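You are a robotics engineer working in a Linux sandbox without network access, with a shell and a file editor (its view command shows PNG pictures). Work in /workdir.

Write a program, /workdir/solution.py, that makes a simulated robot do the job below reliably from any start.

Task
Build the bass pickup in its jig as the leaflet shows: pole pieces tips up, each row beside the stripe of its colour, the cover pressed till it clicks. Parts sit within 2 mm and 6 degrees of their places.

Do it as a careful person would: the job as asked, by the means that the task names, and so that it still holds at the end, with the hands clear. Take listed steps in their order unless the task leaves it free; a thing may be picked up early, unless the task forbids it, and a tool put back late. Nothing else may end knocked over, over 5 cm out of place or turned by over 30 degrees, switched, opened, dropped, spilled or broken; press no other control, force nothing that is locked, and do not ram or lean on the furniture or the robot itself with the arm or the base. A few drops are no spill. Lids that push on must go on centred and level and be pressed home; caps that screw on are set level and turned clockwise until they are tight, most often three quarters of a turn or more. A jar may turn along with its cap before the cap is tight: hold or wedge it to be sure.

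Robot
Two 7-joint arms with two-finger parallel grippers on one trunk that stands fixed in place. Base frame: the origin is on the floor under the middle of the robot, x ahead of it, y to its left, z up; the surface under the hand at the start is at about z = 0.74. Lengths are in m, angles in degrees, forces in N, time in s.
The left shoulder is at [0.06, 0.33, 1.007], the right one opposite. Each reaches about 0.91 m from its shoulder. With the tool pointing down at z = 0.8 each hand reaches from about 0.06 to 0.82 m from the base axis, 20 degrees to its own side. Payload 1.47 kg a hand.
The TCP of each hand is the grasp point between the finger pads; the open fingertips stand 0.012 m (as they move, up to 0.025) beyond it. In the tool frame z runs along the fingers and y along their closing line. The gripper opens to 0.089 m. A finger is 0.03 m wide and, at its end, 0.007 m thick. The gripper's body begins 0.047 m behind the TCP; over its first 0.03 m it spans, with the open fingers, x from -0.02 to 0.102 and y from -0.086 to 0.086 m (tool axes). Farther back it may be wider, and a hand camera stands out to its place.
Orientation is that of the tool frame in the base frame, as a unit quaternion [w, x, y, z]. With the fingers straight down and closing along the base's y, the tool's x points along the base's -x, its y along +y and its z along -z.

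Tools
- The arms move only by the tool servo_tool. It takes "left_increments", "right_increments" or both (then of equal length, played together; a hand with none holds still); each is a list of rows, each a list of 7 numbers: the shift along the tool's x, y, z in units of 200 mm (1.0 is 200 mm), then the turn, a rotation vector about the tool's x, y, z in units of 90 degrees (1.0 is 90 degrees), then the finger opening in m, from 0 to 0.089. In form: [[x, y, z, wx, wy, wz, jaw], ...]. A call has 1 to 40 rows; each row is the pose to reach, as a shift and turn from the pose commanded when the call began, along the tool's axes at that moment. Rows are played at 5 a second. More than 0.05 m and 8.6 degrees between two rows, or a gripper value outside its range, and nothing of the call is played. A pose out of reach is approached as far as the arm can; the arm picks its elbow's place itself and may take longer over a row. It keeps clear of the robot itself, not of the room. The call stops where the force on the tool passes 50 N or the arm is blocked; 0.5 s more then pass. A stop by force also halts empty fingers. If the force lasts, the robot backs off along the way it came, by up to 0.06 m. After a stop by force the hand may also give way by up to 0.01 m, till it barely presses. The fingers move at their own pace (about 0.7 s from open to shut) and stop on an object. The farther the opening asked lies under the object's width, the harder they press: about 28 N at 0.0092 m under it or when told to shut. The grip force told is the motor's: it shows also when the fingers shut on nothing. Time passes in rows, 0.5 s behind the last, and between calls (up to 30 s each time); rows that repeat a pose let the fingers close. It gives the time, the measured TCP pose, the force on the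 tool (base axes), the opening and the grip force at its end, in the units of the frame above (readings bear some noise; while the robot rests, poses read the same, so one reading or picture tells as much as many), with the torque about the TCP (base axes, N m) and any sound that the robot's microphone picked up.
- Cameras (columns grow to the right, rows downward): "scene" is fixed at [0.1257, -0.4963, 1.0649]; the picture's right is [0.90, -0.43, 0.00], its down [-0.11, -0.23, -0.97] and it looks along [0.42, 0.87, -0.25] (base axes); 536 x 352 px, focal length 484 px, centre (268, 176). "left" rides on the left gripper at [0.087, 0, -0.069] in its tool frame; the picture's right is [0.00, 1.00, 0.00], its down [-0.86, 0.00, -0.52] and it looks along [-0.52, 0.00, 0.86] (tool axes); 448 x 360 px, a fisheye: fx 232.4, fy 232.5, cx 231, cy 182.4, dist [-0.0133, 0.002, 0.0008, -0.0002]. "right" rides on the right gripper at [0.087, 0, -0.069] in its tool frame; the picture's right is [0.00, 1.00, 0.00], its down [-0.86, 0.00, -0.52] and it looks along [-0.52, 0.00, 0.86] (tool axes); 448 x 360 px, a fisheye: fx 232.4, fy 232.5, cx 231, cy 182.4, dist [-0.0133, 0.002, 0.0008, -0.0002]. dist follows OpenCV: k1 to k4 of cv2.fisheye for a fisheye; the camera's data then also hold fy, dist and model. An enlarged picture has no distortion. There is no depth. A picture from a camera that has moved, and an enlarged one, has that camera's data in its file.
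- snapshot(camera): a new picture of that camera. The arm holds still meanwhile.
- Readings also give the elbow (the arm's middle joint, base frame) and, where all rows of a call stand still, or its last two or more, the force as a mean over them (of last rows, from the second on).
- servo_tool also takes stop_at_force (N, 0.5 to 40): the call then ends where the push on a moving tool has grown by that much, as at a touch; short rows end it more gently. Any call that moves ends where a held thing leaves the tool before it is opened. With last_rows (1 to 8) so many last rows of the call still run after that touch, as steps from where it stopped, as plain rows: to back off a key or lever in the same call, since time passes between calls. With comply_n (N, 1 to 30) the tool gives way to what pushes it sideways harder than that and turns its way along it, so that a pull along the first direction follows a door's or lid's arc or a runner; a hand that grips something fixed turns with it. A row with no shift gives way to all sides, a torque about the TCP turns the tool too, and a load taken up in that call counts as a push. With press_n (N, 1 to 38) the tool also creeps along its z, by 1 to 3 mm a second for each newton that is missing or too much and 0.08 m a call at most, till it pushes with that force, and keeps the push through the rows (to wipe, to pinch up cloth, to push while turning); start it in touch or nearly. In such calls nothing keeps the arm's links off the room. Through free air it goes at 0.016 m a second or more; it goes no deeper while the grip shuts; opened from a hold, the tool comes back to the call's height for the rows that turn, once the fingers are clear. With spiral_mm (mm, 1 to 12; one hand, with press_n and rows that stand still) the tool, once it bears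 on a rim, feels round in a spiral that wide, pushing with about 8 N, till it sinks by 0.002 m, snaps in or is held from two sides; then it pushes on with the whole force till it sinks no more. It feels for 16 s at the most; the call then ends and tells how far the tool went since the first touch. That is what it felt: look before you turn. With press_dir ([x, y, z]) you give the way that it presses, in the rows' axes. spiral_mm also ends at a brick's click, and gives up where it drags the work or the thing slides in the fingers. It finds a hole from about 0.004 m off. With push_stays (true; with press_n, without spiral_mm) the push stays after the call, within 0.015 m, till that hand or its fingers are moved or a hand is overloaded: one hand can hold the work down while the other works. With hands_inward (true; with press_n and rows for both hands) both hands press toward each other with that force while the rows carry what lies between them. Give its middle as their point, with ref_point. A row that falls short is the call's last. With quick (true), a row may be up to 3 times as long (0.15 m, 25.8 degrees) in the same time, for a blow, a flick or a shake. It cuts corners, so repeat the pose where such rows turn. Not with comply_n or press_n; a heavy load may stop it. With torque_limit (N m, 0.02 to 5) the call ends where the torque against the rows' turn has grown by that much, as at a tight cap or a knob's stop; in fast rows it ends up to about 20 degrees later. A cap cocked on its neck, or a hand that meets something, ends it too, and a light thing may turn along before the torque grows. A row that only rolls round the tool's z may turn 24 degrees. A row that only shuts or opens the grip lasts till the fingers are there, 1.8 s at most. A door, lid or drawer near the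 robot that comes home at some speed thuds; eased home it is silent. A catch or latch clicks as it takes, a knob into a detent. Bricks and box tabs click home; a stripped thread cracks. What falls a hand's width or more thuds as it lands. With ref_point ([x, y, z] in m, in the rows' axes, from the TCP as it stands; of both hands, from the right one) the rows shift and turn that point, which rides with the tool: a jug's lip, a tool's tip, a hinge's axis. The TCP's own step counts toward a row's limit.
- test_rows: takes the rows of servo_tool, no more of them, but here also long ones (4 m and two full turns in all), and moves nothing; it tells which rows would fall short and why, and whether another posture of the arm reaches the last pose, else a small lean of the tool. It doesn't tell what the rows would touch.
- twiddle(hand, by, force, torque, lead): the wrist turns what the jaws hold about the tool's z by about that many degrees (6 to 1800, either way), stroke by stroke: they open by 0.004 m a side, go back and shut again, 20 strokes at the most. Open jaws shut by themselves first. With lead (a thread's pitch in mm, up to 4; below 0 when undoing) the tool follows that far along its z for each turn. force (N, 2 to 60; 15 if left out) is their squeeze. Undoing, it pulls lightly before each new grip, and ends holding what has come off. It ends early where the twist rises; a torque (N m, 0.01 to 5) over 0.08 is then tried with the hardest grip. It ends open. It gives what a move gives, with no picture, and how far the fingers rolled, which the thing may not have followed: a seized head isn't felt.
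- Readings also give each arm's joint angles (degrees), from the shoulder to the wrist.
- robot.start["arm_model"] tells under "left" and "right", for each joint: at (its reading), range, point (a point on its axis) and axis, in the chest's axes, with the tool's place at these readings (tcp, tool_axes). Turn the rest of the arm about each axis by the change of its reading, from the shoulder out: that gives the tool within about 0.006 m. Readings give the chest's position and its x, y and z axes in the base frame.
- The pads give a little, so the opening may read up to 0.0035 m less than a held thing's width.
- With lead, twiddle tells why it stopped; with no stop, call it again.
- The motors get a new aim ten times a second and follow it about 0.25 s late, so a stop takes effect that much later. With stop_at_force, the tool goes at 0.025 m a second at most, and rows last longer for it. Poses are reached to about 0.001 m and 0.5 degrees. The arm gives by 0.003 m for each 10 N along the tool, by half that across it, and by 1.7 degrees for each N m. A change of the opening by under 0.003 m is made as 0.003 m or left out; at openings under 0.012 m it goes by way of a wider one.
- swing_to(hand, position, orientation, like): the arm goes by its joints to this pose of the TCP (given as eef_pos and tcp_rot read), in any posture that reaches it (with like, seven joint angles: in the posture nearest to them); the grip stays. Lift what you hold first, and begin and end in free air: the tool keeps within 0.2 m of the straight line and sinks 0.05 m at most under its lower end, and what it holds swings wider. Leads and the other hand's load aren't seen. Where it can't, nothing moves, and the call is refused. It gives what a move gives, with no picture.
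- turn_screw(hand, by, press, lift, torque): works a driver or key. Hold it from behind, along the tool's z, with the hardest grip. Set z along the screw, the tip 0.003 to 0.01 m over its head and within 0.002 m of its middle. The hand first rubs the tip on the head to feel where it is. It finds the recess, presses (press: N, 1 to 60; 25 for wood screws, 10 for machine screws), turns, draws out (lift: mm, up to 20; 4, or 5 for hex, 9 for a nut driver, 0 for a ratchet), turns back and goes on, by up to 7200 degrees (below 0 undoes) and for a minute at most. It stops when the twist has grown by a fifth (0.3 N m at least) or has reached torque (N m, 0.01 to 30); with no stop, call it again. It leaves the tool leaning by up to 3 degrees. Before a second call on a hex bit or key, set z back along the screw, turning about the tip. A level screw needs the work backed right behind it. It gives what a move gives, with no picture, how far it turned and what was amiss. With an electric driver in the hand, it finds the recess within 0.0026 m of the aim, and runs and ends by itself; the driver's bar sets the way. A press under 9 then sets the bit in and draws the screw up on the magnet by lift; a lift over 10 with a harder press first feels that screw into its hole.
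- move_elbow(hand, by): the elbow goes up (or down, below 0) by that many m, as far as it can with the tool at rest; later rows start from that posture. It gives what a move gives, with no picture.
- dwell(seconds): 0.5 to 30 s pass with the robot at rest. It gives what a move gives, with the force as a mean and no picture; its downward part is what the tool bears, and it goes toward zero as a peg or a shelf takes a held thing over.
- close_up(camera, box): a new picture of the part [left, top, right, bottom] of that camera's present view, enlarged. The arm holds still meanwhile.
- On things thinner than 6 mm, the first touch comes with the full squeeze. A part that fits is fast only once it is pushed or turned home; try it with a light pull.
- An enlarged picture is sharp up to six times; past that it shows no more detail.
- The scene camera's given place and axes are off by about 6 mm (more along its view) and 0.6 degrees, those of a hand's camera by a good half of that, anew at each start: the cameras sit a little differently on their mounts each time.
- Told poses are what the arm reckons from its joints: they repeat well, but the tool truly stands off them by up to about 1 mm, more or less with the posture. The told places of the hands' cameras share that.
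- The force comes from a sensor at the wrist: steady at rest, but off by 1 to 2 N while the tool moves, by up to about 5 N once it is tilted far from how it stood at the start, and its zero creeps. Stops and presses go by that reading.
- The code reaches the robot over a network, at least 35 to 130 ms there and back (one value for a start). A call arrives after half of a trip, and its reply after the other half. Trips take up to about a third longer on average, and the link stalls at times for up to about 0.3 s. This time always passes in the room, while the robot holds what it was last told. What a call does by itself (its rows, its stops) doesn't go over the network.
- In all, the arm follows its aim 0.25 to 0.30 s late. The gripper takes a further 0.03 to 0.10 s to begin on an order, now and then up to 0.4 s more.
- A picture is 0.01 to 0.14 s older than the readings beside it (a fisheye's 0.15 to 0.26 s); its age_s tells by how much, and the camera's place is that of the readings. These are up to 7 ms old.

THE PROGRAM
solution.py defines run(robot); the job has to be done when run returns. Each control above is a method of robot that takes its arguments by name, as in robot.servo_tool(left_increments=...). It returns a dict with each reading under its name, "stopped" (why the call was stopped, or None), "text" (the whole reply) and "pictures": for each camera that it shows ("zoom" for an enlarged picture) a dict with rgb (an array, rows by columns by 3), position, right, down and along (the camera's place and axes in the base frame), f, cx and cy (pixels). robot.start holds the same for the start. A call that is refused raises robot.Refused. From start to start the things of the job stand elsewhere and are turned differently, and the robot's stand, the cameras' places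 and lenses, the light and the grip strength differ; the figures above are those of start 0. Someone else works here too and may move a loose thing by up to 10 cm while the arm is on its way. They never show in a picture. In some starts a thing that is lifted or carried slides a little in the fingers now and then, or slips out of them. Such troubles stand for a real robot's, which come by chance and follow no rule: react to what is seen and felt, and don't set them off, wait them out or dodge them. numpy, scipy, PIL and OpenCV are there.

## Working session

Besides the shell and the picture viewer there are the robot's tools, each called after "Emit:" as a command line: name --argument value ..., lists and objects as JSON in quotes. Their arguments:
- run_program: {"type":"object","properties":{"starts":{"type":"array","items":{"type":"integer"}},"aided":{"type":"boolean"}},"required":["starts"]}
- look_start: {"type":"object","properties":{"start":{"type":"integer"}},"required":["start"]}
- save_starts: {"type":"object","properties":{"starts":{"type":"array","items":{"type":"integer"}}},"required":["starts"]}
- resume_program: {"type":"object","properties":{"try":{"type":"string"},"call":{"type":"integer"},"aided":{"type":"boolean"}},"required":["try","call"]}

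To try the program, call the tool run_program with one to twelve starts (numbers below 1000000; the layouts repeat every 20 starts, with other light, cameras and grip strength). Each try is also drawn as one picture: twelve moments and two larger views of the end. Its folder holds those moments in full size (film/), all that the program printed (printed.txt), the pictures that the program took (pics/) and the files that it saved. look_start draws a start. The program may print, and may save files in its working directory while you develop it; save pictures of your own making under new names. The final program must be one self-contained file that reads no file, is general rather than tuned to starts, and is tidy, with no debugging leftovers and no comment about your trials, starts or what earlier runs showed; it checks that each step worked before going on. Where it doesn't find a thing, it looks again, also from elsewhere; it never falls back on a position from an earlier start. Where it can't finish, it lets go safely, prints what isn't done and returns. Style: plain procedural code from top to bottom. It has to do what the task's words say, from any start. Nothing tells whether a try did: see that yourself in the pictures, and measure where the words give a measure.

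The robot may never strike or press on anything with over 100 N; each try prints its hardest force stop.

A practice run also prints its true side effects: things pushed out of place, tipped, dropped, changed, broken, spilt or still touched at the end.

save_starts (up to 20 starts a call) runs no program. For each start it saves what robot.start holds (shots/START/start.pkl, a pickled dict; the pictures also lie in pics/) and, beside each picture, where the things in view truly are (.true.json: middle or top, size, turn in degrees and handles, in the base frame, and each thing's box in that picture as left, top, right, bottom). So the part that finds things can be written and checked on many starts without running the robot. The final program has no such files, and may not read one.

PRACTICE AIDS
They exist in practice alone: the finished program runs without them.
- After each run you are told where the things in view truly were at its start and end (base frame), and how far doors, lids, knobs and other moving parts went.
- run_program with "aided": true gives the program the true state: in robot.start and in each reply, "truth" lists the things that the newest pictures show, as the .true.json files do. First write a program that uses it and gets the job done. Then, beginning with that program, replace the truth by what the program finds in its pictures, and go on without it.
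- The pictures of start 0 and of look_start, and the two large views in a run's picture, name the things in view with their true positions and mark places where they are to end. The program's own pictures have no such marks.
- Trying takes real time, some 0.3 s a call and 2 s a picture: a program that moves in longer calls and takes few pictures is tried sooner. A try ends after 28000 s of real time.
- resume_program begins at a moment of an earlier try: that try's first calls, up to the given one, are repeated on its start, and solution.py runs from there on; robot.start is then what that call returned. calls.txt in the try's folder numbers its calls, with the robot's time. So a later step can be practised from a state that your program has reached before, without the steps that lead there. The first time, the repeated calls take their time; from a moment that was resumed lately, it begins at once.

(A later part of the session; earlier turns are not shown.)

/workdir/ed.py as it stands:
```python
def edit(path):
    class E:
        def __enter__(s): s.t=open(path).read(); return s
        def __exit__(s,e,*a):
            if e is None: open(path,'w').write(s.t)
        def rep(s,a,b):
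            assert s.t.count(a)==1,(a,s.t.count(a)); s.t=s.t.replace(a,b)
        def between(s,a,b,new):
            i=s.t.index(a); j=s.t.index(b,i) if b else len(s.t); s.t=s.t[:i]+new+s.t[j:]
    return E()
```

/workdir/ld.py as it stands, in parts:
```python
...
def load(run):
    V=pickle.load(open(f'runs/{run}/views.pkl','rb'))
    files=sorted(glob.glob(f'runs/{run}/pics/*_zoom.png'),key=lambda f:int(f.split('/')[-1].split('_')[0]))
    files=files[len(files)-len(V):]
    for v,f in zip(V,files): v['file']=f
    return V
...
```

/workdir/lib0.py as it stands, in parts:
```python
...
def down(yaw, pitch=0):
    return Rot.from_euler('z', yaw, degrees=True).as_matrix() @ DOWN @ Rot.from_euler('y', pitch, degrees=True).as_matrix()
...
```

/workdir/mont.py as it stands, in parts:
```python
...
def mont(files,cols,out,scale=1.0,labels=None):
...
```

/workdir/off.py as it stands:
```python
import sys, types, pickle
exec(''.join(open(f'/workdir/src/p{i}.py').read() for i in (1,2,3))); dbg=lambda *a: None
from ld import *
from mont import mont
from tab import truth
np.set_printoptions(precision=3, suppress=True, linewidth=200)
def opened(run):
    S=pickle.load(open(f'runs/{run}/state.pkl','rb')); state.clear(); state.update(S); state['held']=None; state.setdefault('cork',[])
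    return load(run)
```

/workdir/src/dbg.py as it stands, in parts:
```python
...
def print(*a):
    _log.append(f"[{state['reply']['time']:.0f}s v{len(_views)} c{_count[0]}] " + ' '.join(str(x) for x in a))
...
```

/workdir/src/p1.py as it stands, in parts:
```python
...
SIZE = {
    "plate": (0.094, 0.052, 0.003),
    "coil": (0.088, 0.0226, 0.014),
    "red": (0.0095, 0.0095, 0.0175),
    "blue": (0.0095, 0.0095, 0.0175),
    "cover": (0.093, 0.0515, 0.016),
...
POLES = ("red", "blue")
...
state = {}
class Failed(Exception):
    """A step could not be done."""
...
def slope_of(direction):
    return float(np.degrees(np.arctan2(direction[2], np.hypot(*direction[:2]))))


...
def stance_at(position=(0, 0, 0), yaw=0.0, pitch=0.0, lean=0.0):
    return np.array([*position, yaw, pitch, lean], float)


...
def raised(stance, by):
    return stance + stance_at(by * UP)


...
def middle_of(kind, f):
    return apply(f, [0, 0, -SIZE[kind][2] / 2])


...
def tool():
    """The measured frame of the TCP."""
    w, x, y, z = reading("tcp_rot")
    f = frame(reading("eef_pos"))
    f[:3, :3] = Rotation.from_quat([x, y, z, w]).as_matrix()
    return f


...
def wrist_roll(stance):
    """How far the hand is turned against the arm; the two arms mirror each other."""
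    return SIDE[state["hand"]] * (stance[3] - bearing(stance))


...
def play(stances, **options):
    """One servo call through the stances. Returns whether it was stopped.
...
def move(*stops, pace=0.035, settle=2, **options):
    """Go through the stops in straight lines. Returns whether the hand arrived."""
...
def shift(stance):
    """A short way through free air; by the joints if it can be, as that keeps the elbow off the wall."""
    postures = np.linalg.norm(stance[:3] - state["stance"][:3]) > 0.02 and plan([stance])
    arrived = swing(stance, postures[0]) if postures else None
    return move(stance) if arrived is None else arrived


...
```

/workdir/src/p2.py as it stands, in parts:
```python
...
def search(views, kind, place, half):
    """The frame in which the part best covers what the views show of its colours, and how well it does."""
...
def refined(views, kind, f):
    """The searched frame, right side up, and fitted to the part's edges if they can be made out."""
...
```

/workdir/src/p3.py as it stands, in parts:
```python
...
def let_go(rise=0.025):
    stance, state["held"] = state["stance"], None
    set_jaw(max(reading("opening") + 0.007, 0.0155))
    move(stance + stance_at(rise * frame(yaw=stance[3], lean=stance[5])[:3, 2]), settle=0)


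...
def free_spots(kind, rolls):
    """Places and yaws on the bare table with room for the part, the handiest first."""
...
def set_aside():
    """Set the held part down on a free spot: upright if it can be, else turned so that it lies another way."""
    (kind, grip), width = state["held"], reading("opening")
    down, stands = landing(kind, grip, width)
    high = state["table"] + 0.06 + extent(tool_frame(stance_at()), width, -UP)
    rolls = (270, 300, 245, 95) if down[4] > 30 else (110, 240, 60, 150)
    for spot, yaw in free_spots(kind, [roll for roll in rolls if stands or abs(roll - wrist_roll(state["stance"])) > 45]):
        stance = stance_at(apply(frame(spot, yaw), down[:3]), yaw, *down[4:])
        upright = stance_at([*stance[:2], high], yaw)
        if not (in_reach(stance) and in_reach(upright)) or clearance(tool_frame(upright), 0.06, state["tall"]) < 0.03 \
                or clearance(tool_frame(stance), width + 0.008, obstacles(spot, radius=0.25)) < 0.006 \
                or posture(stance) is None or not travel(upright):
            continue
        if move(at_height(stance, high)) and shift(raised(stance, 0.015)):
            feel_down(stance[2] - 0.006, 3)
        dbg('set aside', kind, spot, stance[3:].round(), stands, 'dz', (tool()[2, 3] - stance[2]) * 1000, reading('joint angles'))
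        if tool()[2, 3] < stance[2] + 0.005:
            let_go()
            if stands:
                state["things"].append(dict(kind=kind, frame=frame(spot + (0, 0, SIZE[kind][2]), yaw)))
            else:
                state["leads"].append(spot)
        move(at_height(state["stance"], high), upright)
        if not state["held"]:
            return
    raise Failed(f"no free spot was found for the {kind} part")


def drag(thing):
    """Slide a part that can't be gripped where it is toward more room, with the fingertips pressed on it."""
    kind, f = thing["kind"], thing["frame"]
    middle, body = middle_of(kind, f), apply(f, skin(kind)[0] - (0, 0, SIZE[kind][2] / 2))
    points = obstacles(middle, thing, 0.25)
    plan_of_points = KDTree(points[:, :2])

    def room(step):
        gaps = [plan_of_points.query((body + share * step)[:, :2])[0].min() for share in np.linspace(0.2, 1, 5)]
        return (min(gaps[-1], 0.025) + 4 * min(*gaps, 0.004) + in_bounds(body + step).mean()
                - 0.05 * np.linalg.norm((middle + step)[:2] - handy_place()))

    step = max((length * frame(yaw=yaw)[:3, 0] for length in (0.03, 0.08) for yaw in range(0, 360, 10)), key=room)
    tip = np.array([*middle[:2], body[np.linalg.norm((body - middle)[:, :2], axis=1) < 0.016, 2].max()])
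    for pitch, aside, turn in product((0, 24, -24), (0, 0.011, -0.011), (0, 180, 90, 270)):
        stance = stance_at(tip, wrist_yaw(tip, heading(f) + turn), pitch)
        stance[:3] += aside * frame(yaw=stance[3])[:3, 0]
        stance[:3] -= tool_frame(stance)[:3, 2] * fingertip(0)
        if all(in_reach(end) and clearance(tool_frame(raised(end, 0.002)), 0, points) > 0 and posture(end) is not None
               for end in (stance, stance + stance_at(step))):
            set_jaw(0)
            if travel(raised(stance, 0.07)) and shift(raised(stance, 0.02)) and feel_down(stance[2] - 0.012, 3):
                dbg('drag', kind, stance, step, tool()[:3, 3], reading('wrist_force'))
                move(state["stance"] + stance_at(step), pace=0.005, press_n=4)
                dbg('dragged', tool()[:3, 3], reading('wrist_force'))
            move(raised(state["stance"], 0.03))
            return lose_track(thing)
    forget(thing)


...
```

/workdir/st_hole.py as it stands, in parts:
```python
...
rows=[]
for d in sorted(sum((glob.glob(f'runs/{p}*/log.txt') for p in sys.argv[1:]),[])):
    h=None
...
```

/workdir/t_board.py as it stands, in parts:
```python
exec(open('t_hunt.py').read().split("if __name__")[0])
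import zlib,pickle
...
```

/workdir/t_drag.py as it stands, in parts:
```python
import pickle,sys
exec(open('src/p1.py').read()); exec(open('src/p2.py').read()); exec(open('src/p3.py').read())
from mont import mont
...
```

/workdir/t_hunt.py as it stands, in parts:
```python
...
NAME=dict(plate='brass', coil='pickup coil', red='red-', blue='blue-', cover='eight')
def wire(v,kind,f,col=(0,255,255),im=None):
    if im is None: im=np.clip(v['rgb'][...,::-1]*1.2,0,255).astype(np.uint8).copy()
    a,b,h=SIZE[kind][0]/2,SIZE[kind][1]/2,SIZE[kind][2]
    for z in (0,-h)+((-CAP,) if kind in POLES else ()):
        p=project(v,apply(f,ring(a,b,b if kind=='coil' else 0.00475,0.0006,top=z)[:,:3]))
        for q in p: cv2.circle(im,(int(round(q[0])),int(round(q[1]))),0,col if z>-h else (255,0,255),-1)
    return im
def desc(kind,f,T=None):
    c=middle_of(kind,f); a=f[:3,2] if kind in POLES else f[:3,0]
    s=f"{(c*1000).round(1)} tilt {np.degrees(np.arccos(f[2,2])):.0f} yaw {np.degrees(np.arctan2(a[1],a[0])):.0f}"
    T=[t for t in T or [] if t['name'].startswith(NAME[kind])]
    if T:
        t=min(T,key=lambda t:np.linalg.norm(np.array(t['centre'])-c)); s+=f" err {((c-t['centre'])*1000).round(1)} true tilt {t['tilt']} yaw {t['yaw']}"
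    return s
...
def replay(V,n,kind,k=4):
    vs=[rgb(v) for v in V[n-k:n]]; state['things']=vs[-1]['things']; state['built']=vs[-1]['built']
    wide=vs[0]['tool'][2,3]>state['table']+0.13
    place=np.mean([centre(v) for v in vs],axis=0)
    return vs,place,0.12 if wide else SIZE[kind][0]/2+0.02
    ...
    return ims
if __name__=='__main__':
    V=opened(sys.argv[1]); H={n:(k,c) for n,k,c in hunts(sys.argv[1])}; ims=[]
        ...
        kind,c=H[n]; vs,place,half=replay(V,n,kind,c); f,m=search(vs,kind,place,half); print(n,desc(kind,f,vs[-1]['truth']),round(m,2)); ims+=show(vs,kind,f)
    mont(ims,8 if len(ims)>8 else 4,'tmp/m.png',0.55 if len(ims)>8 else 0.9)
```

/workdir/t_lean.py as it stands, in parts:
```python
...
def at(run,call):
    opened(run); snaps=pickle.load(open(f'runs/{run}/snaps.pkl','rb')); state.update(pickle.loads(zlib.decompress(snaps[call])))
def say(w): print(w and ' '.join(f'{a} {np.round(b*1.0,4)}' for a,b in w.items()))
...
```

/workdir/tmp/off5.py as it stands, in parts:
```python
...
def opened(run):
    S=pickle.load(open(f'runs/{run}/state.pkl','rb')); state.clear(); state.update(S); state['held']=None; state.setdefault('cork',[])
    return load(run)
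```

Emit:
run_program --starts '[105,110,111,102]' --aided true

```text
start 105: the program ran to its end; ended at 908 s after 719 calls; force stops 0; side effects: none; picture: runs/044_start105/film.png
truly, at the start (base frame, m): brass base plate middle [0.664, 0.368, 0.757], turned -86.0 degrees; pickup coil middle [0.486, 0.42, 0.747], turned 136.0 degrees; pickup coil middle [0.478, 0.217, 0.747], turned -8.0 degrees; red-tipped pole piece middle [0.634, -0.007, 0.749], turned 81.0 degrees; blue-tipped pole piece middle [0.437, 0.141, 0.749], turned 31.0 degrees; blue-tipped pole piece middle [0.45, -0.027, 0.749], turned -161.0 degrees; red-tipped pole piece middle [0.604, -0.121, 0.749], turned 18.0 degrees; blue-tipped pole piece middle [0.681, 0.067, 0.749], turned -112.0 degrees; red-tipped pole piece middle [0.54, 0.109, 0.749], turned 85.0 degrees; red-tipped pole piece middle [0.632, -0.035, 0.749], turned 166.0 degrees; blue-tipped pole piece middle [0.589, -0.156, 0.749], turned -161.0 degrees; eight-hole pickup cover middle [0.698, -0.036, 0.748], turned 80.0 degrees; white power lead middle [0.516, -0.21, 0.742]; magnet block middle [0.548, 0.0, 0.745], turned -90.0 degrees; white power plug middle [0.627, -0.186, 0.745], turned 90.0 degrees; yellow patch lead middle [0.506, -0.32, 0.743]
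truly, at the end (base frame, m): brass base plate middle [0.516, 0.298, 0.745], turned 146.0 degrees; pickup coil middle [0.486, 0.42, 0.747], turned 136.0 degrees; pickup coil middle [0.478, 0.217, 0.747], turned -8.0 degrees; red-tipped pole piece middle [0.634, -0.007, 0.749], turned 81.0 degrees; blue-tipped pole piece middle [0.437, 0.141, 0.749], turned 31.0 degrees; blue-tipped pole piece middle [0.45, -0.027, 0.749], turned -161.0 degrees; red-tipped pole piece middle [0.604, -0.121, 0.749], turned 18.0 degrees; blue-tipped pole piece middle [0.681, 0.067, 0.749], turned -112.0 degrees; red-tipped pole piece middle [0.54, 0.109, 0.749], turned 85.0 degrees; red-tipped pole piece middle [0.632, -0.035, 0.749], turned 166.0 degrees; blue-tipped pole piece middle [0.589, -0.156, 0.749], turned -161.0 degrees; eight-hole pickup cover middle [0.698, -0.036, 0.748], turned 80.0 degrees; small cork block middle [0.664, 0.368, 0.746], turned -86.0 degrees; yellow patch lead middle [0.506, -0.32, 0.743]; magnet block middle [0.548, 0.0, 0.745], turned -90.0 degrees; white power lead middle [0.516, -0.21, 0.742]

start 110: the program ran to its end; ended at 793 s after 556 calls; force stops 0; side effects: pu cover is still touched; picture: runs/044_start110/film.png
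truly, at the start (base frame, m): brass base plate middle [0.617, 0.336, 0.757], turned -108.0 degrees; pickup coil middle [0.482, 0.39, 0.747], turned -137.0 degrees; pickup coil middle [0.37, 0.41, 0.747], turned 39.0 degrees; red-tipped pole piece middle [0.448, 0.129, 0.749], turned -29.0 degrees; blue-tipped pole piece middle [0.43, 0.015, 0.754], turned -90.0 degrees; blue-tipped pole piece middle [0.366, 0.099, 0.749], turned 73.0 degrees; red-tipped pole piece middle [0.561, 0.033, 0.749], turned -166.0 degrees; blue-tipped pole piece middle [0.43, 0.045, 0.754], turned -125.0 degrees; red-tipped pole piece middle [0.426, 0.198, 0.749], turned 113.0 degrees; red-tipped pole piece middle [0.533, -0.041, 0.749], turned -95.0 degrees; blue-tipped pole piece middle [0.504, -0.065, 0.749], turned 85.0 degrees; eight-hole pickup cover middle [0.608, -0.05, 0.748], turned 9.0 degrees; magnet block middle [0.448, 0.0, 0.745], turned -90.0 degrees; white power plug middle [0.527, -0.186, 0.745], turned 90.0 degrees; white power lead middle [0.416, -0.21, 0.742]; white power plug middle [0.527, -0.234, 0.745], turned 90.0 degrees
truly, at the end (base frame, m): brass base plate middle [0.529, 0.17, 0.765], turned -90.0 degrees; pickup coil middle [0.517, 0.17, 0.77], turned -89.0 degrees; pickup coil middle [0.541, 0.17, 0.77], turned -90.0 degrees; red-tipped pole piece middle [0.371, 0.17, 0.749], turned 28.0 degrees; blue-tipped pole piece middle [0.43, 0.015, 0.754], turned -90.0 degrees; blue-tipped pole piece middle [0.366, 0.099, 0.749], turned 73.0 degrees; red-tipped pole piece middle [0.561, 0.033, 0.749], turned -166.0 degrees; blue-tipped pole piece middle [0.43, 0.045, 0.754], turned -125.0 degrees; red-tipped pole piece middle [0.517, 0.141, 0.772], turned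 -32.0 degrees; red-tipped pole piece middle [0.533, -0.041, 0.749], turned -95.0 degrees; blue-tipped pole piece middle [0.541, 0.198, 0.772], turned 116.0 degrees; eight-hole pickup cover middle [0.439, 0.289, 0.811], turned 52.0 degrees; small cork block middle [0.617, 0.336, 0.746], turned -108.0 degrees; yellow patch lead middle [0.406, -0.32, 0.743]; magnet block middle [0.448, 0.0, 0.745], turned -90.0 degrees; yellow patch plug middle [0.517, -0.344, 0.747], turned 90.0 degrees

start 111: the program ran to its end; ended at 1563 s after 1076 calls; force stops 0; side effects: none; picture: runs/044_start111/film.png
truly, at the start (base frame, m): brass base plate middle [0.626, 0.339, 0.757], turned -52.0 degrees; pickup coil middle [0.484, 0.326, 0.747], turned -98.0 degrees; pickup coil middle [0.373, 0.366, 0.747], turned -48.0 degrees; red-tipped pole piece middle [0.327, 0.147, 0.749], turned 21.0 degrees; blue-tipped pole piece middle [0.454, 0.14, 0.749], turned 99.0 degrees; blue-tipped pole piece middle [0.326, 0.028, 0.749], turned -9.0 degrees; red-tipped pole piece middle [0.36, -0.09, 0.749], turned 52.0 degrees; blue-tipped pole piece middle [0.604, 0.107, 0.749], turned 136.0 degrees; red-tipped pole piece middle [0.375, 0.047, 0.749], turned -7.0 degrees; red-tipped pole piece middle [0.481, -0.044, 0.754], turned -70.0 degrees; blue-tipped pole piece middle [0.326, -0.044, 0.749], turned 161.0 degrees; eight-hole pickup cover middle [0.602, 0.011, 0.748], turned -68.0 degrees; magnet block middle [0.459, -0.036, 0.745], turned -70.0 degrees; white power plug middle [0.527, -0.186, 0.745], turned 90.0 degrees; white power lead middle [0.416, -0.21, 0.742]; small cork block middle [0.626, 0.339, 0.746], turned -52.0 degrees
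truly, at the end (base frame, m): brass base plate middle [0.528, 0.17, 0.765], turned -90.0 degrees; pickup coil middle [0.517, 0.17, 0.77], turned -90.0 degrees; pickup coil middle [0.54, 0.169, 0.77], turned -90.0 degrees; red-tipped pole piece middle [0.327, 0.147, 0.749], turned 21.0 degrees; blue-tipped pole piece middle [0.448, 0.112, 0.749], turned 107.0 degrees; blue-tipped pole piece middle [0.326, 0.028, 0.749], turned -9.0 degrees; red-tipped pole piece middle [0.517, 0.141, 0.772], turned 101.0 degrees; blue-tipped pole piece middle [0.604, 0.107, 0.749], turned 136.0 degrees; red-tipped pole piece middle [0.375, 0.047, 0.749], turned -7.0 degrees; red-tipped pole piece middle [0.481, -0.044, 0.754], turned -70.0 degrees; blue-tipped pole piece middle [0.54, 0.197, 0.772], turned -149.0 degrees; eight-hole pickup cover middle [0.385, 0.24, 0.748], turned -88.0 degrees; small cork block middle [0.626, 0.339, 0.746], turned -52.0 degrees; yellow patch lead middle [0.406, -0.32, 0.743]; yellow patch plug middle [0.517, -0.344, 0.747], turned 90.0 degrees; yellow patch plug middle [0.517, -0.296, 0.747], turned 90.0 degrees

start 102: the program ran to its end; ended at 427 s after 317 calls; force stops 0; side effects: pu blue3 on the floor; picture: runs/044_start102/film.png
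truly, at the start (base frame, m): brass base plate middle [0.582, 0.337, 0.757], turned -69.0 degrees; pickup coil middle [0.443, 0.299, 0.747], turned -20.0 degrees; pickup coil middle [0.345, 0.311, 0.747], turned -108.0 degrees; red-tipped pole piece middle [0.398, 0.136, 0.749], turned 124.0 degrees; blue-tipped pole piece middle [0.358, 0.182, 0.749], turned 115.0 degrees; blue-tipped pole piece middle [0.447, 0.106, 0.749], turned 30.0 degrees; red-tipped pole piece middle [0.43, -0.045, 0.754], turned -90.0 degrees; blue-tipped pole piece middle [0.419, 0.18, 0.749], turned -156.0 degrees; red-tipped pole piece middle [0.62, 0.135, 0.749], turned 1.0 degrees; red-tipped pole piece middle [0.555, 0.003, 0.749], turned -121.0 degrees; blue-tipped pole piece middle [0.563, -0.083, 0.749], turned 64.0 degrees; eight-hole pickup cover middle [0.62, 0.019, 0.748], turned -89.0 degrees; white power plug middle [0.527, -0.186, 0.745], turned 90.0 degrees; white power lead middle [0.416, -0.21, 0.742]; magnet block middle [0.448, 0.0, 0.745], turned -90.0 degrees; white power plug middle [0.527, -0.234, 0.745], turned 90.0 degrees
truly, at the end (base frame, m): brass base plate middle [0.529, 0.17, 0.765], turned -90.0 degrees; pickup coil middle [0.54, 0.17, 0.77], turned -91.0 degrees; pickup coil middle [0.517, 0.17, 0.77], turned -89.0 degrees; red-tipped pole piece middle [0.518, 0.141, 0.772], turned 144.0 degrees; blue-tipped pole piece middle [0.358, 0.182, 0.749], turned 115.0 degrees; blue-tipped pole piece middle [0.428, 0.103, 0.745], turned 104.0 degrees; red-tipped pole piece middle [0.43, -0.045, 0.754], turned -90.0 degrees; red-tipped pole piece middle [0.62, 0.135, 0.749], turned 1.0 degrees; red-tipped pole piece middle [0.555, 0.003, 0.749], turned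 -121.0 degrees; blue-tipped pole piece middle [0.541, 0.199, 0.772], turned 98.0 degrees; eight-hole pickup cover middle [0.463, 0.195, 0.756], turned -90.0 degrees; small cork block middle [0.582, 0.337, 0.746], turned -69.0 degrees; yellow patch lead middle [0.406, -0.32, 0.743]; yellow patch plug middle [0.517, -0.344, 0.747], turned 90.0 degrees; yellow patch plug middle [0.517, -0.296, 0.747], turned 90.0 degrees; magnet block middle [0.448, 0.0, 0.745], turned -90.0 degrees
```

```bash
cd /workdir && python dg.py 044 165 | grep -v " held \|second look\|first look\| down " | awk '/^==/{n=0} {n++; if(n<=24) print}'
```

```text
== 044_start102
  [70s v17 c56] DROP plate [ 32.5 -30.175 85. ]
  [91s v21 c71] hunt plate 4 [474.2 137. 754.9] tilt 28 yaw -110 TRUE err [ 0.2 -3. -4.1] tilt 24 yaw -109.0 merit 0.38
  [109s v25 c83] hunt fit [474.8 140.1 756.3] tilt 24 yaw 71 TRUE err [ 0.8 0.1 -2.7] tilt 24 yaw -109.0
  [132s v25 c95] set aside plate [0.484 0.38 0.740] [67. 6. 0.] True dz -0.199 [44.1, 26.0, -51.8, 132.7, 40.7, 40.9, -151.9]
  [217s v35 c165] DROP coil [-20.7 -54.5 85. ]
  [218s v35 c167] servo_tool [0.472, 0.190, 0.848] stopped: None J [88.9, 11.5, -70.8, 133.6, 15.7, 43.7, -72.4] F [-0.3, 0.1, 0.0] ['heard: thud']
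  [256s v43 c192] hunt fit [418.7 182.4 747.8] tilt 0 yaw 140 TRUE err [-0.3 0.4 0.8] tilt 180 yaw -40.0
  [370s v55 c282] DROP cover [-22.2 -28.4 85. ]
  [410s v63 c309] hunt fit [455.7 194.7 762. ] tilt 24 yaw 91 TRUE err [-4.3 -0.3 7. ] tilt 16 yaw -89.0
  [422s v63 c315] LOST cover 0.041 [0.445 0.216 0.782]
  [422s v63 c315] Not done: red pole 3, red pole 4, blue pole 1, blue pole 2, blue pole 3, blue pole 4, cover; the part has slipped out.
  [427s v63 c317] real 595 views 63
== 044_start105
  [74s v17 c56] DROP plate [-24.3 41.0 85. ]
  [111s v25 c84] hunt fit [745.5 172. 750.5] tilt 0 yaw 79 TRUE err [0.5 0. 5.5] tilt 180 yaw -100.0
  [111s v25 c84] NO GRASP plate [0.745 0.172 0.752 ]
  [121s v25 c88] drag plate [ 0.735 0.173 0.774 169.491 24. 0. ] [-0.013 0.078 0. ] [0.735 0.173 0.779] [0.3, 0.4, 0.2]
  [125s v25 c89] dragged [0.728 0.249 0.768] [-0.8, -3.0, 4.6]
  [161s v33 c117] hunt fit [748.6 194. 750.7] tilt 0 yaw -106
  [161s v33 c117] NO GRASP plate [0.748 0.194 0.752]
  [176s v33 c122] drag plate [ 0.738 0.197 0.776 344.222 0. 0. ] [-0.013 0.078 0. ] [0.737 0.197 0.775] [0.0, 0.2, 0.7]
  [180s v33 c123] dragged [0.724 0.275 0.775 ] [0.9, -1.9, 4.3]
  [221s v41 c151] hunt fit [738.1 259.9 750.6] tilt 0 yaw 75 TRUE err [ 1.1 -0.1 5.6] tilt 180 yaw -105.0
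  [233s v41 c158] LOST plate 0.042 [0.735 0.250 0.796]
  [272s v49 c188] hunt fit [738.9 259.9 750.5] tilt 0 yaw 75 TRUE err [ 0.9 -0.1 5.5] tilt 180 yaw -105.0
  [324s v57 c235] set aside plate [0.516 0.3 0.740] [146. -0. 0.] True dz 2.724 [46.9, 24.9, -41.9, 129.9, 29.4, 34.9, -51.1]
  [331s v58 c241] not sighted plate [0.516 0.3 0.743]
  [366s v66 c266] hunt fit [516.7 299. 750.9] tilt 0 yaw 146
  [420s v74 c313] set aside plate [0.58 0.332 0.740] [110. 1. 0.] True dz 3.768 [28.4, 30.6, -29.7, 116.4, 24.9, 38.8, -87.2]
  [465s v84 c348] hunt fit [579.8 331. 750.8] tilt 0 yaw 110
  [517s v92 c395] set aside plate [0.516 0.3 0.740] [146. -0. 0.] True dz 4.347 [47.1, 24.6, -42.1, 130.0, 29.1, 34.8, -50.8]
  [523s v93 c401] not sighted plate [0.516 0.3 0.743]
  [560s v101 c426] hunt fit [516.6 298.4 750.7] tilt 0 yaw 146 TRUE err [ 0.6 -0.6 5.7] tilt 180 yaw -34.0
  [613s v109 c473] set aside plate [0.548 0.316 0.740] [238. 0. 0.] True dz 3.392 [35.2, 27.2, -33.7, 123.1, 25.2, 36.5, 42.0]
  [662s v119 c508] hunt fit [549.5 316.8 750.5] tilt 0 yaw 58 TRUE err [ 0.5 -0.2 5.5] tilt 180 yaw 58.0
  [712s v127 c555] set aside plate [0.516 0.3 0.740] [146. -0. 0.] True dz 3.702 [46.9, 24.7, -41.9, 130.1, 29.3, 34.7, -51.0]
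== 044_start110
  [73s v17 c56] DROP plate [ 6.3 32.3 85. ]
  [110s v25 c84] hunt fit [606.3 155.6 742.4] tilt 0 yaw 89 TRUE err [ 0.3 0.6 -2.6] tilt 0 yaw -91.0
  [110s v25 c84] NO GRASP plate [0.606 0.155 0.743]
  [119s v25 c88] drag plate [ 0.606 0.155 0.768 89.131 0. 0. ] [0.026 0.015 0. ] [0.606 0.155 0.767] [0.0, 0.2, 0.5]
  [121s v25 c89] dragged [0.632 0.169 0.767 ] [-1.6, -1.1, 4.1]
  [159s v33 c118] hunt fit [629.1 167.6 742.4] tilt 0 yaw 89 TRUE err [ 0.1 0.6 -2.6] tilt 0 yaw -91.0
  [240s v41 c184] set aside coil [0.372 0.172 0.740] [123. 0. 0.] True dz -0.282 [124.6, 12.5, -94.5, 156.3, 27.7, 27.6, -51.8]
  [259s v43 c199] DROP coil [ -1.2 -27.7 85. ]
  [297s v51 c226] hunt fit [453.5 174.2 752.7] tilt 88 yaw 98 TRUE err [ 0.5 -0.8 1.7] tilt 90 yaw -81.0
  [316s v51 c238] set aside coil [0.42 0.284 0.740] [103. 1. 45.] True dz 0.864 [19.3, 38.2, -22.1, 104.0, 20.5, 86.7, -90.8]
  [358s v56 c272] not sighted red [0.448 0.129 0.758]
  [377s v60 c285] hunt red 4 [413.6 196.7 745.7] tilt 91 yaw -169 TRUE err [0.6 0.7 0.7] tilt 90 yaw 99.0 merit 0.28
  [395s v64 c297] hunt fit [413.3 196.9 746. ] tilt 90 yaw -168 TRUE err [0.3 0.9 1. ] tilt 90 yaw 99.0
  [416s v64 c309] set aside red [0.436 0.14 0.740] [83. 0. 0.] False dz -0.372 [78.1, 20.8, -50.7, 138.9, 32.0, 31.5, -95.2]
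  [456s v72 c337] hunt fit [434.2 140.2 745.6] tilt 90 yaw -96 TRUE err [0.2 1.2 0.6] tilt 90 yaw 173.0
  [480s v72 c349] set aside red [0.388 0.236 0.740] [229. 70. 0.] True dz -1.862 [132.5, 67.7, -60.1, 151.1, -1.5, 31.1, 121.7]
  [493s v73 c356] not sighted red [0.397 0.150 0.758]
  [528s v81 c381] hunt fit [398.6 157.8 745.7] tilt 90 yaw -138 TRUE err [0.6 0.8 0.7] tilt 90 yaw 131.0
  [552s v81 c393] set aside red [0.372 0.172 0.740] [218. 70. 0.] True dz -1.719 [134.3, 57.7, -59.3, 148.6, -25.6, 34.3, 139.0]
  [668s v99 c484] hunt fit [657.4 -41.8 748.7] tilt 0 yaw -172 TRUE err [-0.6 1.2 0.7] tilt 0 yaw 8.0
  [685s v99 c493] DROP cover [-0.1 41.0 85. ]
  [722s v107 c521] hunt fit [658.7 207.2 756.5] tilt 0 yaw 110 TRUE err [0.7 1.2 8.5] tilt 180 yaw 109.0
  [742s v107 c533] set aside cover [0.404 0.252 0.740] [227. 12. 0.] True dz 7.684 [124.7, 15.7, -95.7, 159.8, 11.9, 19.2, 65.0]
== 044_start111
  [72s v17 c56] DROP plate [-20.5 -22.5 85. ]
  [92s v21 c71] hunt plate 4 [472.6 197.2 751.3] tilt 14 yaw -90 TRUE err [ 6.6 -3.8 -2.7] tilt 19 yaw -90.0 merit 0.32
  [110s v25 c83] hunt fit [467.7 201. 751.1] tilt 19 yaw 90 TRUE err [ 1.7 -0. -2.9] tilt 19 yaw -90.0
  [110s v25 c83] NO GRASP plate [0.467 0.201 0.752]
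  [119s v25 c87] drag plate [ 0.467 0.201 0.781 90.290 0. 0. ] [-0.075 -0.027 0. ] [0.467 0.200 0.777] [-1.0, 0.2, 2.0]
  [124s v25 c88] dragged [0.393 0.174 0.764] [0.5, 1.5, 7.3]
  [165s v33 c116] hunt fit [459.4 193.1 749.6] tilt 16 yaw -90 TRUE err [ 1.4 0.1 -2.4] tilt 15 yaw -90.0
  [165s v33 c116] NO GRASP plate [0.459 0.193 0.751]
  [178s v33 c120] drag plate [ 0.459 0.193 0.779 269.935 0. 0. ] [-0.078 0.013 0. ] [0.459 0.193 0.775] [-1.1, -0.1, 2.2]
  [182s v33 c121] dragged [0.382 0.206 0.764] [0.9, 0.9, 8.8]
  [222s v41 c148] hunt fit [457.7 194.8 749.1] tilt 15 yaw 90 TRUE err [ 0.7 0.8 -2.9] tilt 15 yaw -90.0
  [222s v41 c148] NO GRASP plate [0.457 0.194 0.750]
  [231s v41 c152] drag plate [ 0.457 0.194 0.778 89.931 0. 0. ] [-0.078 0.013 0. ] [0.457 0.194 0.774] [-0.9, 0.1, 1.1]
  [236s v41 c153] dragged [0.380 0.208 0.764] [1.9, 0.2, 3.2]
  [276s v49 c180] hunt fit [455.1 196.9 748.9] tilt 14 yaw -90 TRUE err [ 1.1 -0.1 -3.1] tilt 14 yaw -90.0
  [286s v49 c186] LOST plate 0.040 [0.450 0.196 0.772]
  [326s v57 c215] hunt fit [462.9 196.8 750.2] tilt 17 yaw 90 TRUE err [ 0.9 0.8 -2.8] tilt 17 yaw -90.0
  [338s v57 c221] LOST plate 0.042 [0.456 0.228 0.771 ]
  [377s v65 c249] hunt fit [470. 195.6 752.1] tilt 21 yaw 90 TRUE err [ 1. 0.6 -1.9] tilt 21 yaw -90.0
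  [377s v65 c249] NO GRASP plate [0.469 0.195 0.753]
  [386s v65 c253] drag plate [ 0.47 0.195 0.782 89.815 0. 0. ] [-0.075 -0.027 0. ] [0.469 0.195 0.778] [-1.0, 0.4, 0.9]
  [390s v65 c254] dragged [0.396 0.167 0.764] [1.2, 1.3, 3.0]
  [429s v73 c281] hunt fit [456.8 186.4 749.2] tilt 15 yaw 90 TRUE err [ 0.8 0.4 -2.8] tilt 15 yaw -90.0
```

```bash
cd /workdir && python - <<'E'
import re,glob
for d in sorted(glob.glob('runs/*/log.txt')):
    L=open(d).read().split('\n'); g=None; sq=None
    for i,l in enumerate(L):
        if '] way ' in l: sq=re.search(r'square ([\d.]+)',l); sq=sq and sq[1]
        if 'gripped' in l: g=l; gi=i
        if 'LOST' in l and not any('DROP' in x for x in L[max(i-4,0):i]) and sq in(None,'1.0'):
            t=int(re.match(r'\[(\d+)s',l)[1]); tg=int(re.match(r'\[(\d+)s',g)[1]) if g else -1
            c=int(re.search(r'c(\d+)\]',l)[1]) if re.search(r'c(\d+)\]',l) else 0; cg=int(re.search(r'c(\d+)\]',g)[1]) if g and re.search(r'c(\d+)\]',g) else 0
            print(d[5:-8],re.sub(r'\s+',' ',l)[:90],'dt',t-tg,'calls',c-cg)
E
python dg.py 044_start111 150 | grep -v " held \|second look\|first look\| down " | sed -n '25,70p' | grep "DROP\|set aside\|LOST\|Not done\|hunt fit" | tail -22
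```

```text
013_start3 [100s v27 c84] LOST plate 0.0425 dt 0 calls 0
013_start3 [111s v29 c93] LOST plate 0.0425 dt 0 calls 0
013_start3 [121s v31 c102] LOST plate 0.0415 dt 0 calls 0
013_start3 [132s v33 c111] LOST plate 0.0415 dt 0 calls 0
013_start3 [143s v35 c120] LOST plate 0.042 dt 0 calls 0
023_start1 [252s v42 c219] LOST red 0.0 dt 0 calls 0
023_start1 [264s v44 c231] LOST red 0.0 dt 0 calls 0
023_start1 [334s v64 c306] LOST red 0.0 dt 0 calls 0
023_start2 [105s v21 c85] LOST coil 0.0124 dt 8 calls 5
023_start4 [77s v18 c60] LOST plate 0.0435 dt 9 calls 7
025_start5 [469s v75 c397] LOST blue 0.0 [0.5605 0.2168 0.8277] dt 2 calls 2
029_start1 [73s v17 c56] LOST plate 0.0418 [0.5815 0.2154 0.8266] dt 4 calls 3
029_start1 [208s v36 c165] LOST coil 0.0127 [0.4536 0.2052 0.8384] dt 3 calls 2
029_start4 [367s v56 c300] LOST blue 0.0 [ 0.4922 -0.0138 0.8435] dt 3 calls 3
029_start5 [133s v25 c109] LOST coil 0.0128 [0.4766 0.4001 0.8494] dt 3 calls 2
031_start15 [71s v17 c55] LOST plate 0.0424 [0.5847 0.409 0.8409] dt 2 calls 2
032_start16 [1206s v173 c878] LOST blue 0.0 [0.3364 0.1573 0.7759] dt 32 calls 27
032_start6 [123s v27 c98] LOST plate 0.0444 [0.5789 0.2226 0.8056] dt 1 calls 1
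035_start14 [67s v17 c54] LOST plate 0.0425 [0.635 0.4351 0.7948] dt 1 calls 1
035_start14 [114s v25 c91] LOST plate 0.0416 [0.6531 0.4349 0.7757] dt 48 calls 38
035_start2 [152s v30 c122] LOST coil 0.0128 [0.3457 0.3118 0.7985] dt 1 calls 1
037_start14 [113s v8 c90] LOST plate 0.042 [0.6518 0.4348 0.7755] dt 114 calls 90
039_start1 [305s v52 c240] LOST coil 0.0127 [0.6281 0.301 0.7984] dt 2 calls 2
039_start1 [493s v81 c381] LOST coil 0.0124 [0.5896 0.1702 0.8267] dt 5 calls 4
039_start10 [293s v50 c224] LOST coil 0.0123 [0.4952 0.2758 0.8456] dt 4 calls 3
039_start10 [428s v76 c349] LOST coil 0.0123 [0.3737 0.1722 0.8369] dt 36 calls 38
039_start13 [583s v98 c446] LOST cover 0.0413 [0.4193 0.1729 0.78 ] dt 59 calls 44
039_start13 [630s v106 c480] LOST cover 0.0413 [0.4236 0.1827 0.7804] dt 106 calls 78
039_start13 [678s v114 c514] LOST cover 0.0413 [0.4223 0.1631 0.7807] dt 154 calls 112
039_start19 [191s v32 c142] LOST coil 0.0127 [0.3786 0.4115 0.8394] dt 2 calls 2
041_start12 [582s v85 c431] LOST red 0.0 [0.4416 0.2087 0.8216] dt 1 calls 1
041_start18 [72s v17 c55] LOST plate 0.0419 [0.554 0.3534 0.8412] dt 3 calls 2
041_start18 [330s v50 c248] LOST red 0.0 [ 0.3789 -0.0348 0.7984] dt 2 calls 1
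042_start114 [68s v17 c55] LOST plate 0.042 [0.6355 0.434 0.7959] dt 1 calls 2
044_start105 [233s v41 c158] LOST plate 0.042 [0.7351 0.2504 0.7961] dt 1 calls 1
044_start111 [605s v97 c386] LOST plate 0.0429 [0.413 0.1718 0.7665] dt 538 calls 333
044_start111 [1066s v161 c737] LOST cover 0.0414 [0.4118 0.1799 0.7788] dt 53 calls 36
044_start111 [1115s v169 c771] LOST cover 0.0422 [0.4192 0.1717 0.7789] dt 102 calls 70
044_start111 [1371s v185 c936] LOST cover 0.0426 [0.3839 0.2405 0.78 ] dt 208 calls 131
044_start111 [1418s v193 c970] LOST cover 0.0422 [0.3834 0.2508 0.78 ] dt 255 calls 165
044_start111 [1465s v201 c1004] LOST cover 0.0422 [0.3846 0.2308 0.7803] dt 302 calls 199
  [1115s v169 c771] LOST cover 0.042 [0.419 0.171 0.778]
  [1152s v177 c799] hunt fit [412.8 168.9 754.7] tilt 6 yaw 108 TRUE err [ 0.8 -0.1 6.7] tilt 180 yaw -72.0
  [1171s v177 c811] set aside cover [0.42 0.22 0.740] [93. -6. 0.] True dz 11.165 [89.9, 16.7, -66.0, 144.9, 18.1, 32.3, -78.3]
  [1177s v177 c816] set aside cover [0.404 0.22 0.740] [92. -6. 0.] True dz 11.065 [96.4, 14.2, -71.4, 148.0, 14.8, 31.3, -75.5]
  [1184s v177 c821] set aside cover [0.388 0.14 0.740] [80. -6. 0.] True dz 10.765 [102.2, 17.6, -65.3, 144.1, 19.1, 32.9, -79.3]
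  [1190s v177 c826] set aside cover [0.388 0.204 0.740] [89. -6. 0.] True dz 10.465 [105.5, 14.0, -76.7, 150.0, 15.2, 30.8, -75.3]
  [1199s v177 c831] set aside cover [0.388 0.204 0.740] [219. -6. 0.] True dz 10.065 [93.6, 14.8, -73.5, 147.4, 34.3, 36.7, 30.0]
  [1209s v177 c836] set aside cover [0.388 0.204 0.740] [39. -6. 0.] True dz 9.665 [120.7, 13.5, -90.2, 156.4, 19.9, 22.6, -128.4]
  [1217s v177 c841] set aside cover [0.388 0.204 0.740] [129. -6. 0.] True dz 9.265 [93.9, 14.9, -68.0, 145.9, 19.1, 35.7, -41.3]
  [1225s v177 c846] set aside cover [0.404 0.236 0.740] [95. -6. 0.] True dz 9.165 [95.6, 14.2, -72.8, 149.0, 15.4, 30.7, -75.8]
  [1231s v177 c851] set aside cover [0.388 0.22 0.740] [91. -6. 0.] True dz 8.765 [105.2, 14.5, -78.6, 150.8, 16.8, 30.7, -76.6]
  [1240s v177 c856] set aside cover [0.388 0.22 0.740] [221. -6. 0.] True dz 7.865 [93.7, 15.1, -75.8, 148.5, 35.4, 36.4, 29.2]
  [1250s v177 c861] set aside cover [0.388 0.22 0.740] [41. -6. 0.] True dz 7.865 [121.0, 13.3, -92.6, 157.7, 19.9, 21.7, -128.4]
  [1258s v177 c866] set aside cover [0.388 0.22 0.740] [131. -6. 0.] True dz 7.665 [93.2, 15.3, -69.5, 146.6, 19.9, 35.8, -41.9]
  [1266s v177 c871] set aside cover [0.404 0.252 0.740] [97. -6. 0.] True dz 7.665 [94.9, 14.7, -74.2, 149.7, 16.9, 30.3, -76.9]
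  [1275s v177 c876] set aside cover [0.404 0.252 0.740] [227. -6. 0.] True dz 7.465 [84.0, 15.9, -72.0, 147.0, 36.1, 36.8, 28.6]
  [1284s v177 c881] set aside cover [0.404 0.252 0.740] [47. -6. 0.] True dz 9.365 [111.3, 13.4, -89.2, 156.2, 20.1, 22.5, -129.0]
  [1294s v177 c886] set aside cover [0.42 0.268 0.740] [230. -6. 0.] True dz 8.365 [74.6, 16.1, -65.9, 144.5, 34.3, 37.3, 30.0]
  [1304s v177 c891] set aside cover [0.42 0.268 0.740] [50. -6. 0.] True dz 8.365 [98.9, 14.0, -80.2, 153.6, 20.3, 23.0, -128.9]
  [1312s v177 c896] set aside cover [0.388 0.236 0.740] [94. -6. 0.] True dz 8.265 [105.5, 13.8, -81.2, 152.1, 16.2, 29.8, -76.3]
  [1321s v177 c901] set aside cover [0.388 0.236 0.740] [224. -6. 0.] True dz 7.965 [93.0, 14.7, -77.7, 149.2, 35.1, 36.4, 29.0]
  [1326s v177 c903] LOST cover 0.042 [0.383 0.231 0.835]
```

```bash
cd /workdir && python - <<'E'
from ed import edit
with edit('src/p3.py') as e:
    e.rep('''    rolls = (270, 300, 245, 95) if down[4] > 30 else (110, 240, 60, 150)
    for spot, yaw in free_spots(kind, [roll for roll in rolls if stands or abs(roll - wrist_roll(state["stance"])) > 45]):
''','''    rolls = [roll for roll in ((270, 300, 245, 95) if down[4] > 30 else (110, 240, 60, 150))
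             if stands or abs(roll - wrist_roll(state["stance"])) > 45]
    doubt = 0.005  # how much sooner than reckoned the part may touch the table
    for spot, yaw in free_spots(kind, rolls):
''')
    e.rep('''shift(raised(stance, 0.015)):''','''shift(raised(stance, doubt + 0.01)):''')
    e.rep('''        if tool()[2, 3] < stance[2] + 0.005:
            let_go()''','''        if tool()[2, 3] < stance[2] + doubt:
            let_go()''')
    e.rep('''        if not state["held"]:
            return
    raise Failed(f"no free spot''','''        if not state["held"]:
            return
        doubt = min(doubt + 0.005, 0.025)
    raise Failed(f"no free spot''')
    e.rep('''                move(state["stance"] + stance_at(step), pace=0.005, press_n=4)
''','''                play([state["stance"] + stance_at(step * max(share, 0)) for share in np.linspace(-0.1, 1, 40)], press_n=8)
''')
E
sed -i 's/                play(\[state\["stance"\] + stance_at(step \* max(share, 0)) for share in np.linspace(-0.1, 1, 40)\], press_n=8)/                play([state["stance"] + stance_at(step * share) for share in np.linspace(0, 1, 38)], press_n=8)/' src/p3.py
grep "v5[5-9] \|v6[0-3] " runs/044_start102/log.txt | grep "hunt\|way" | cut -c1-220;  cat > t_c.py <<'E'
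exec(open('t_hunt.py').read().split("if __name__")[0])
import zlib
dbg=print
run,n,call,kind=sys.argv[1],int(sys.argv[2]),int(sys.argv[3]),sys.argv[4]
V=opened(run); snaps=pickle.load(open(f'runs/{run}/snaps.pkl','rb')); state.update(pickle.loads(zlib.decompress(snaps[call-1])))
vs,place,half=replay(V,n,kind,4); T=vs[-1]['truth']
t=min([t for t in T if t['name'].startswith(NAME[kind])],key=lambda t:np.linalg.norm(np.array(t['centre'])-place)); place=np.array(t['centre'])
f,m=search(vs,kind,place,half); print(desc(kind,f,T),m); g=refined(vs,kind,f); print(desc(kind,g,T))
mont([wire(v,kind,g) for v in vs],4,'tmp/m.png',0.9)
E
python t_c.py 044_start102 63 309 cover
```

```text
[391s v59 c297] hunt cover 4 [456.6 194.5 762.3] tilt 36 yaw -89 TRUE err [-3.4 -0.5  7.3] tilt 16 yaw -89.0 merit 0.68
[410s v63 c309] hunt cover 4 [455.7 194.7 762. ] tilt 24 yaw 91 TRUE err [-4.3 -0.3  7. ] tilt 16 yaw -89.0 merit 0.64
[410s v63 c309] hunt share 0.28
[410s v63 c309] hunt share 0.37
[410s v63 c309] hunt fit [455.7 194.7 762. ] tilt 24 yaw 91 TRUE err [-4.3 -0.3  7. ] tilt 16 yaw -89.0
[410s v63 c309] way stance [  0.4454   0.2166   0.7846  90.603    0.     -24.1015] least 0.0515 width 0.0515 opening 0.0595 square 0.0 cost 0.0055 sink 0.003 gap 0.0153 merit -0.0005
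[460.5 195.1 756.4] tilt 13 yaw 91 err [0.5 0.1 1.4] true tilt 16 yaw -89.0 0.6835243246706653
hunt share 0.29
hunt share 0.46
[460.5 195.1 756.4] tilt 13 yaw 91 err [0.5 0.1 1.4] true tilt 16 yaw -89.0
```

View /workdir/tmp/m.png

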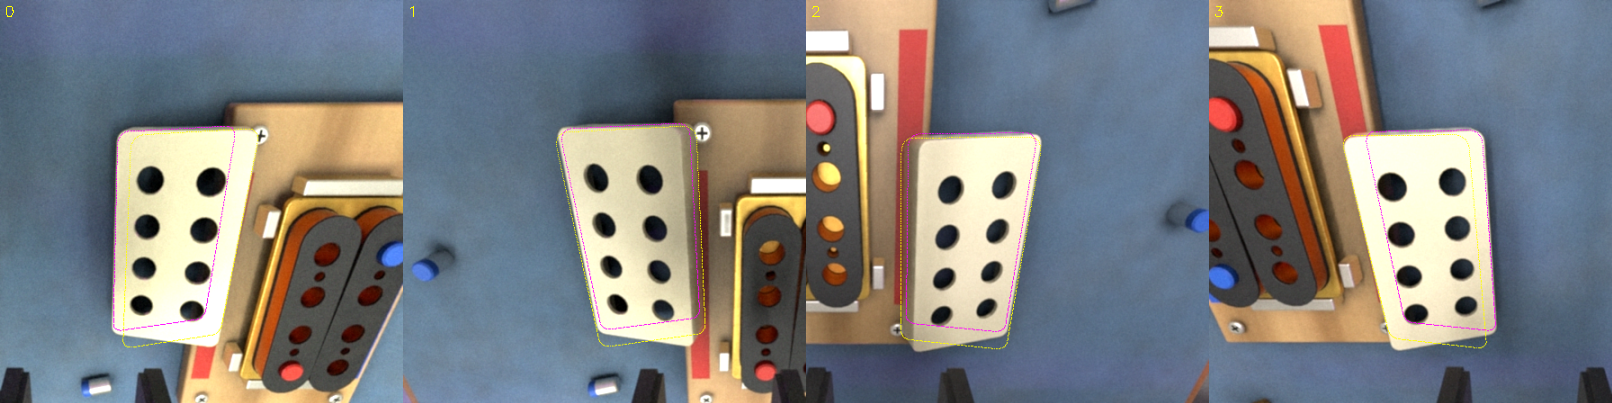

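```bash
cd /workdir && cat > t_ref.py <<'E'
exec(open('t_hunt.py').read().split("if __name__")[0])
import zlib,re,glob,os
def cases(pats):
    for d in sorted(sum((glob.glob(f'runs/{p}*') for p in pats),[])):
        run=d[5:]; H=list(re.finditer(r' v(\d+) c(\d+)\] hunt (\w+) (\d) \[(.*?)\].*\n(.*)',open(d+'/log.txt').read()))
        for a,b in zip(H,H[1:]):
            if 'hunt share' in b[6] and b[3] not in POLES: yield run,int(b[1]),int(b[2]),b[3],int(b[4]),np.array(a[5].split(),float)/1000
if not os.path.exists('tmp/ref.pkl'):
    out=[]; last=None; seen=set()
    for run,n,call,kind,c,place in cases(['039','043','044']):
        if run!=last: V=opened(run); snaps=pickle.load(open(f'runs/{run}/snaps.pkl','rb')); last=run
        state.update(pickle.loads(zlib.decompress(snaps[call-1]))); vs,_,_=replay(V,n,kind,c); T=vs[-1]['truth']
        T=[t for t in T or [] if t['name'].startswith(NAME[kind]) and np.linalg.norm(np.array(t['centre'])-place)<0.03]
        key=T and (run,tuple(T[0]['centre']))
        if T and key not in seen and 3<T[0]['tilt']<60:
            seen.add(key); f,m=search(vs,kind,place,SIZE[kind][0]/2+0.02); out.append((run,n,call,kind,c,f,T[0]))
        for v in vs: del v['rgb']
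    pickle.dump(out,open('tmp/ref.pkl','wb'))
note=[]; dbg=lambda *a: note.append(a[-1])
for run,n,call,kind,c,f,t in pickle.load(open('tmp/ref.pkl','rb')):
    V=opened(run); vs,_,_=replay(V,n,kind,c); note.clear(); t0=time.time(); g=refined(vs,kind,f)
    d=lambda f:f"{np.linalg.norm((middle_of(kind,f)-t['centre'])*1000+(0,0,3*(kind=='plate'))):.1f}mm {90-abs(slope_of(f[:3,2])):.0f}"
    print(run[:3],run[9:],n,kind,'true',t['tilt'],'|',d(f),'|',d(g),np.round(note,2),round(time.time()-t0,1))
E
time python t_ref.py
```

```text
039 1 26 plate true 4 | 2.3mm 3 | 0.3mm 4 [0.91 0.12] 0.3
039 1 50 coil true 29 | 3.9mm 8 | 3.9mm 8 [0.38 0.32] 0.4
039 13 72 cover true 26 | 1.0mm 27 | 1.4mm 25 [0.99 0.22] 0.4
039 17 25 plate true 14 | 2.7mm 8 | 1.1mm 14 [0.98 0.98] 0.3
039 17 96 cover true 26 | 1.1mm 28 | 1.2mm 25 [0.96 0.15] 0.5
039 4 60 coil true 15 | 1.1mm 11 | 1.2mm 17 [0.82 0.41] 0.4
043 104 186 cover true 14 | 7.9mm 22 | 7.9mm 22 [0.21 0.4 ] 0.5
043 105 51 coil true 12 | 32.2mm 55 | 32.2mm 55 [0.14 0.11] 0.3
043 105 176 cover true 27 | 30.9mm 71 | 30.9mm 71 [] 0.0
043 105 200 cover true 27 | 32.4mm 72 | 32.4mm 72 [] 0.0
043 107 26 plate true 13 | 5.7mm 12 | 1.3mm 13 [0.94 0.94] 0.3
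043 108 26 plate true 20 | 6.5mm 25 | 1.3mm 20 [0.91 0.91] 0.3
043 109 26 plate true 18 | 4.7mm 14 | 1.4mm 18 [0.83 0.39] 0.3
044 102 25 plate true 24 | 5.6mm 19 | 0.9mm 24 [0.94 0.43] 0.3
044 102 63 cover true 16 | 1.5mm 3 | 1.0mm 16 [0.94 0.78] 0.5
044 111 25 plate true 19 | 6.5mm 9 | 1.7mm 19 [0.93 0.93] 0.3
044 111 33 plate true 15 | 5.8mm 9 | 1.5mm 16 [0.89 0.9 ] 0.3
044 111 41 plate true 15 | 6.0mm 7 | 1.1mm 15 [0.98 0.98] 0.3
044 111 49 plate true 14 | 7.2mm 3 | 2.8mm 11 [0.55 0.55] 0.3
044 111 57 plate true 17 | 6.6mm 26 | 1.2mm 17 [0.92 0.93] 0.3
044 111 65 plate true 21 | 7.0mm 9 | 3.5mm 13 [0.48 0.56] 0.3
044 111 73 plate true 15 | 9.4mm 25 | 0.9mm 15 [0.91 0.91] 0.3
044 111 81 plate true 17 | 9.1mm 27 | 0.9mm 17 [0.91 0.9 ] 0.4
044 111 89 plate true 16 | 9.4mm 25 | 1.7mm 16 [0.97 0.97] 0.3
044 111 141 cover true 27 | 1.7mm 29 | 1.3mm 27 [0.95 0.28] 0.5
044 111 151 cover true 27 | 4.5mm 29 | 1.3mm 27 [0.95 0.25] 0.5
real	1m15.402s
user	1m40.796s
sys	0m2.556s
```

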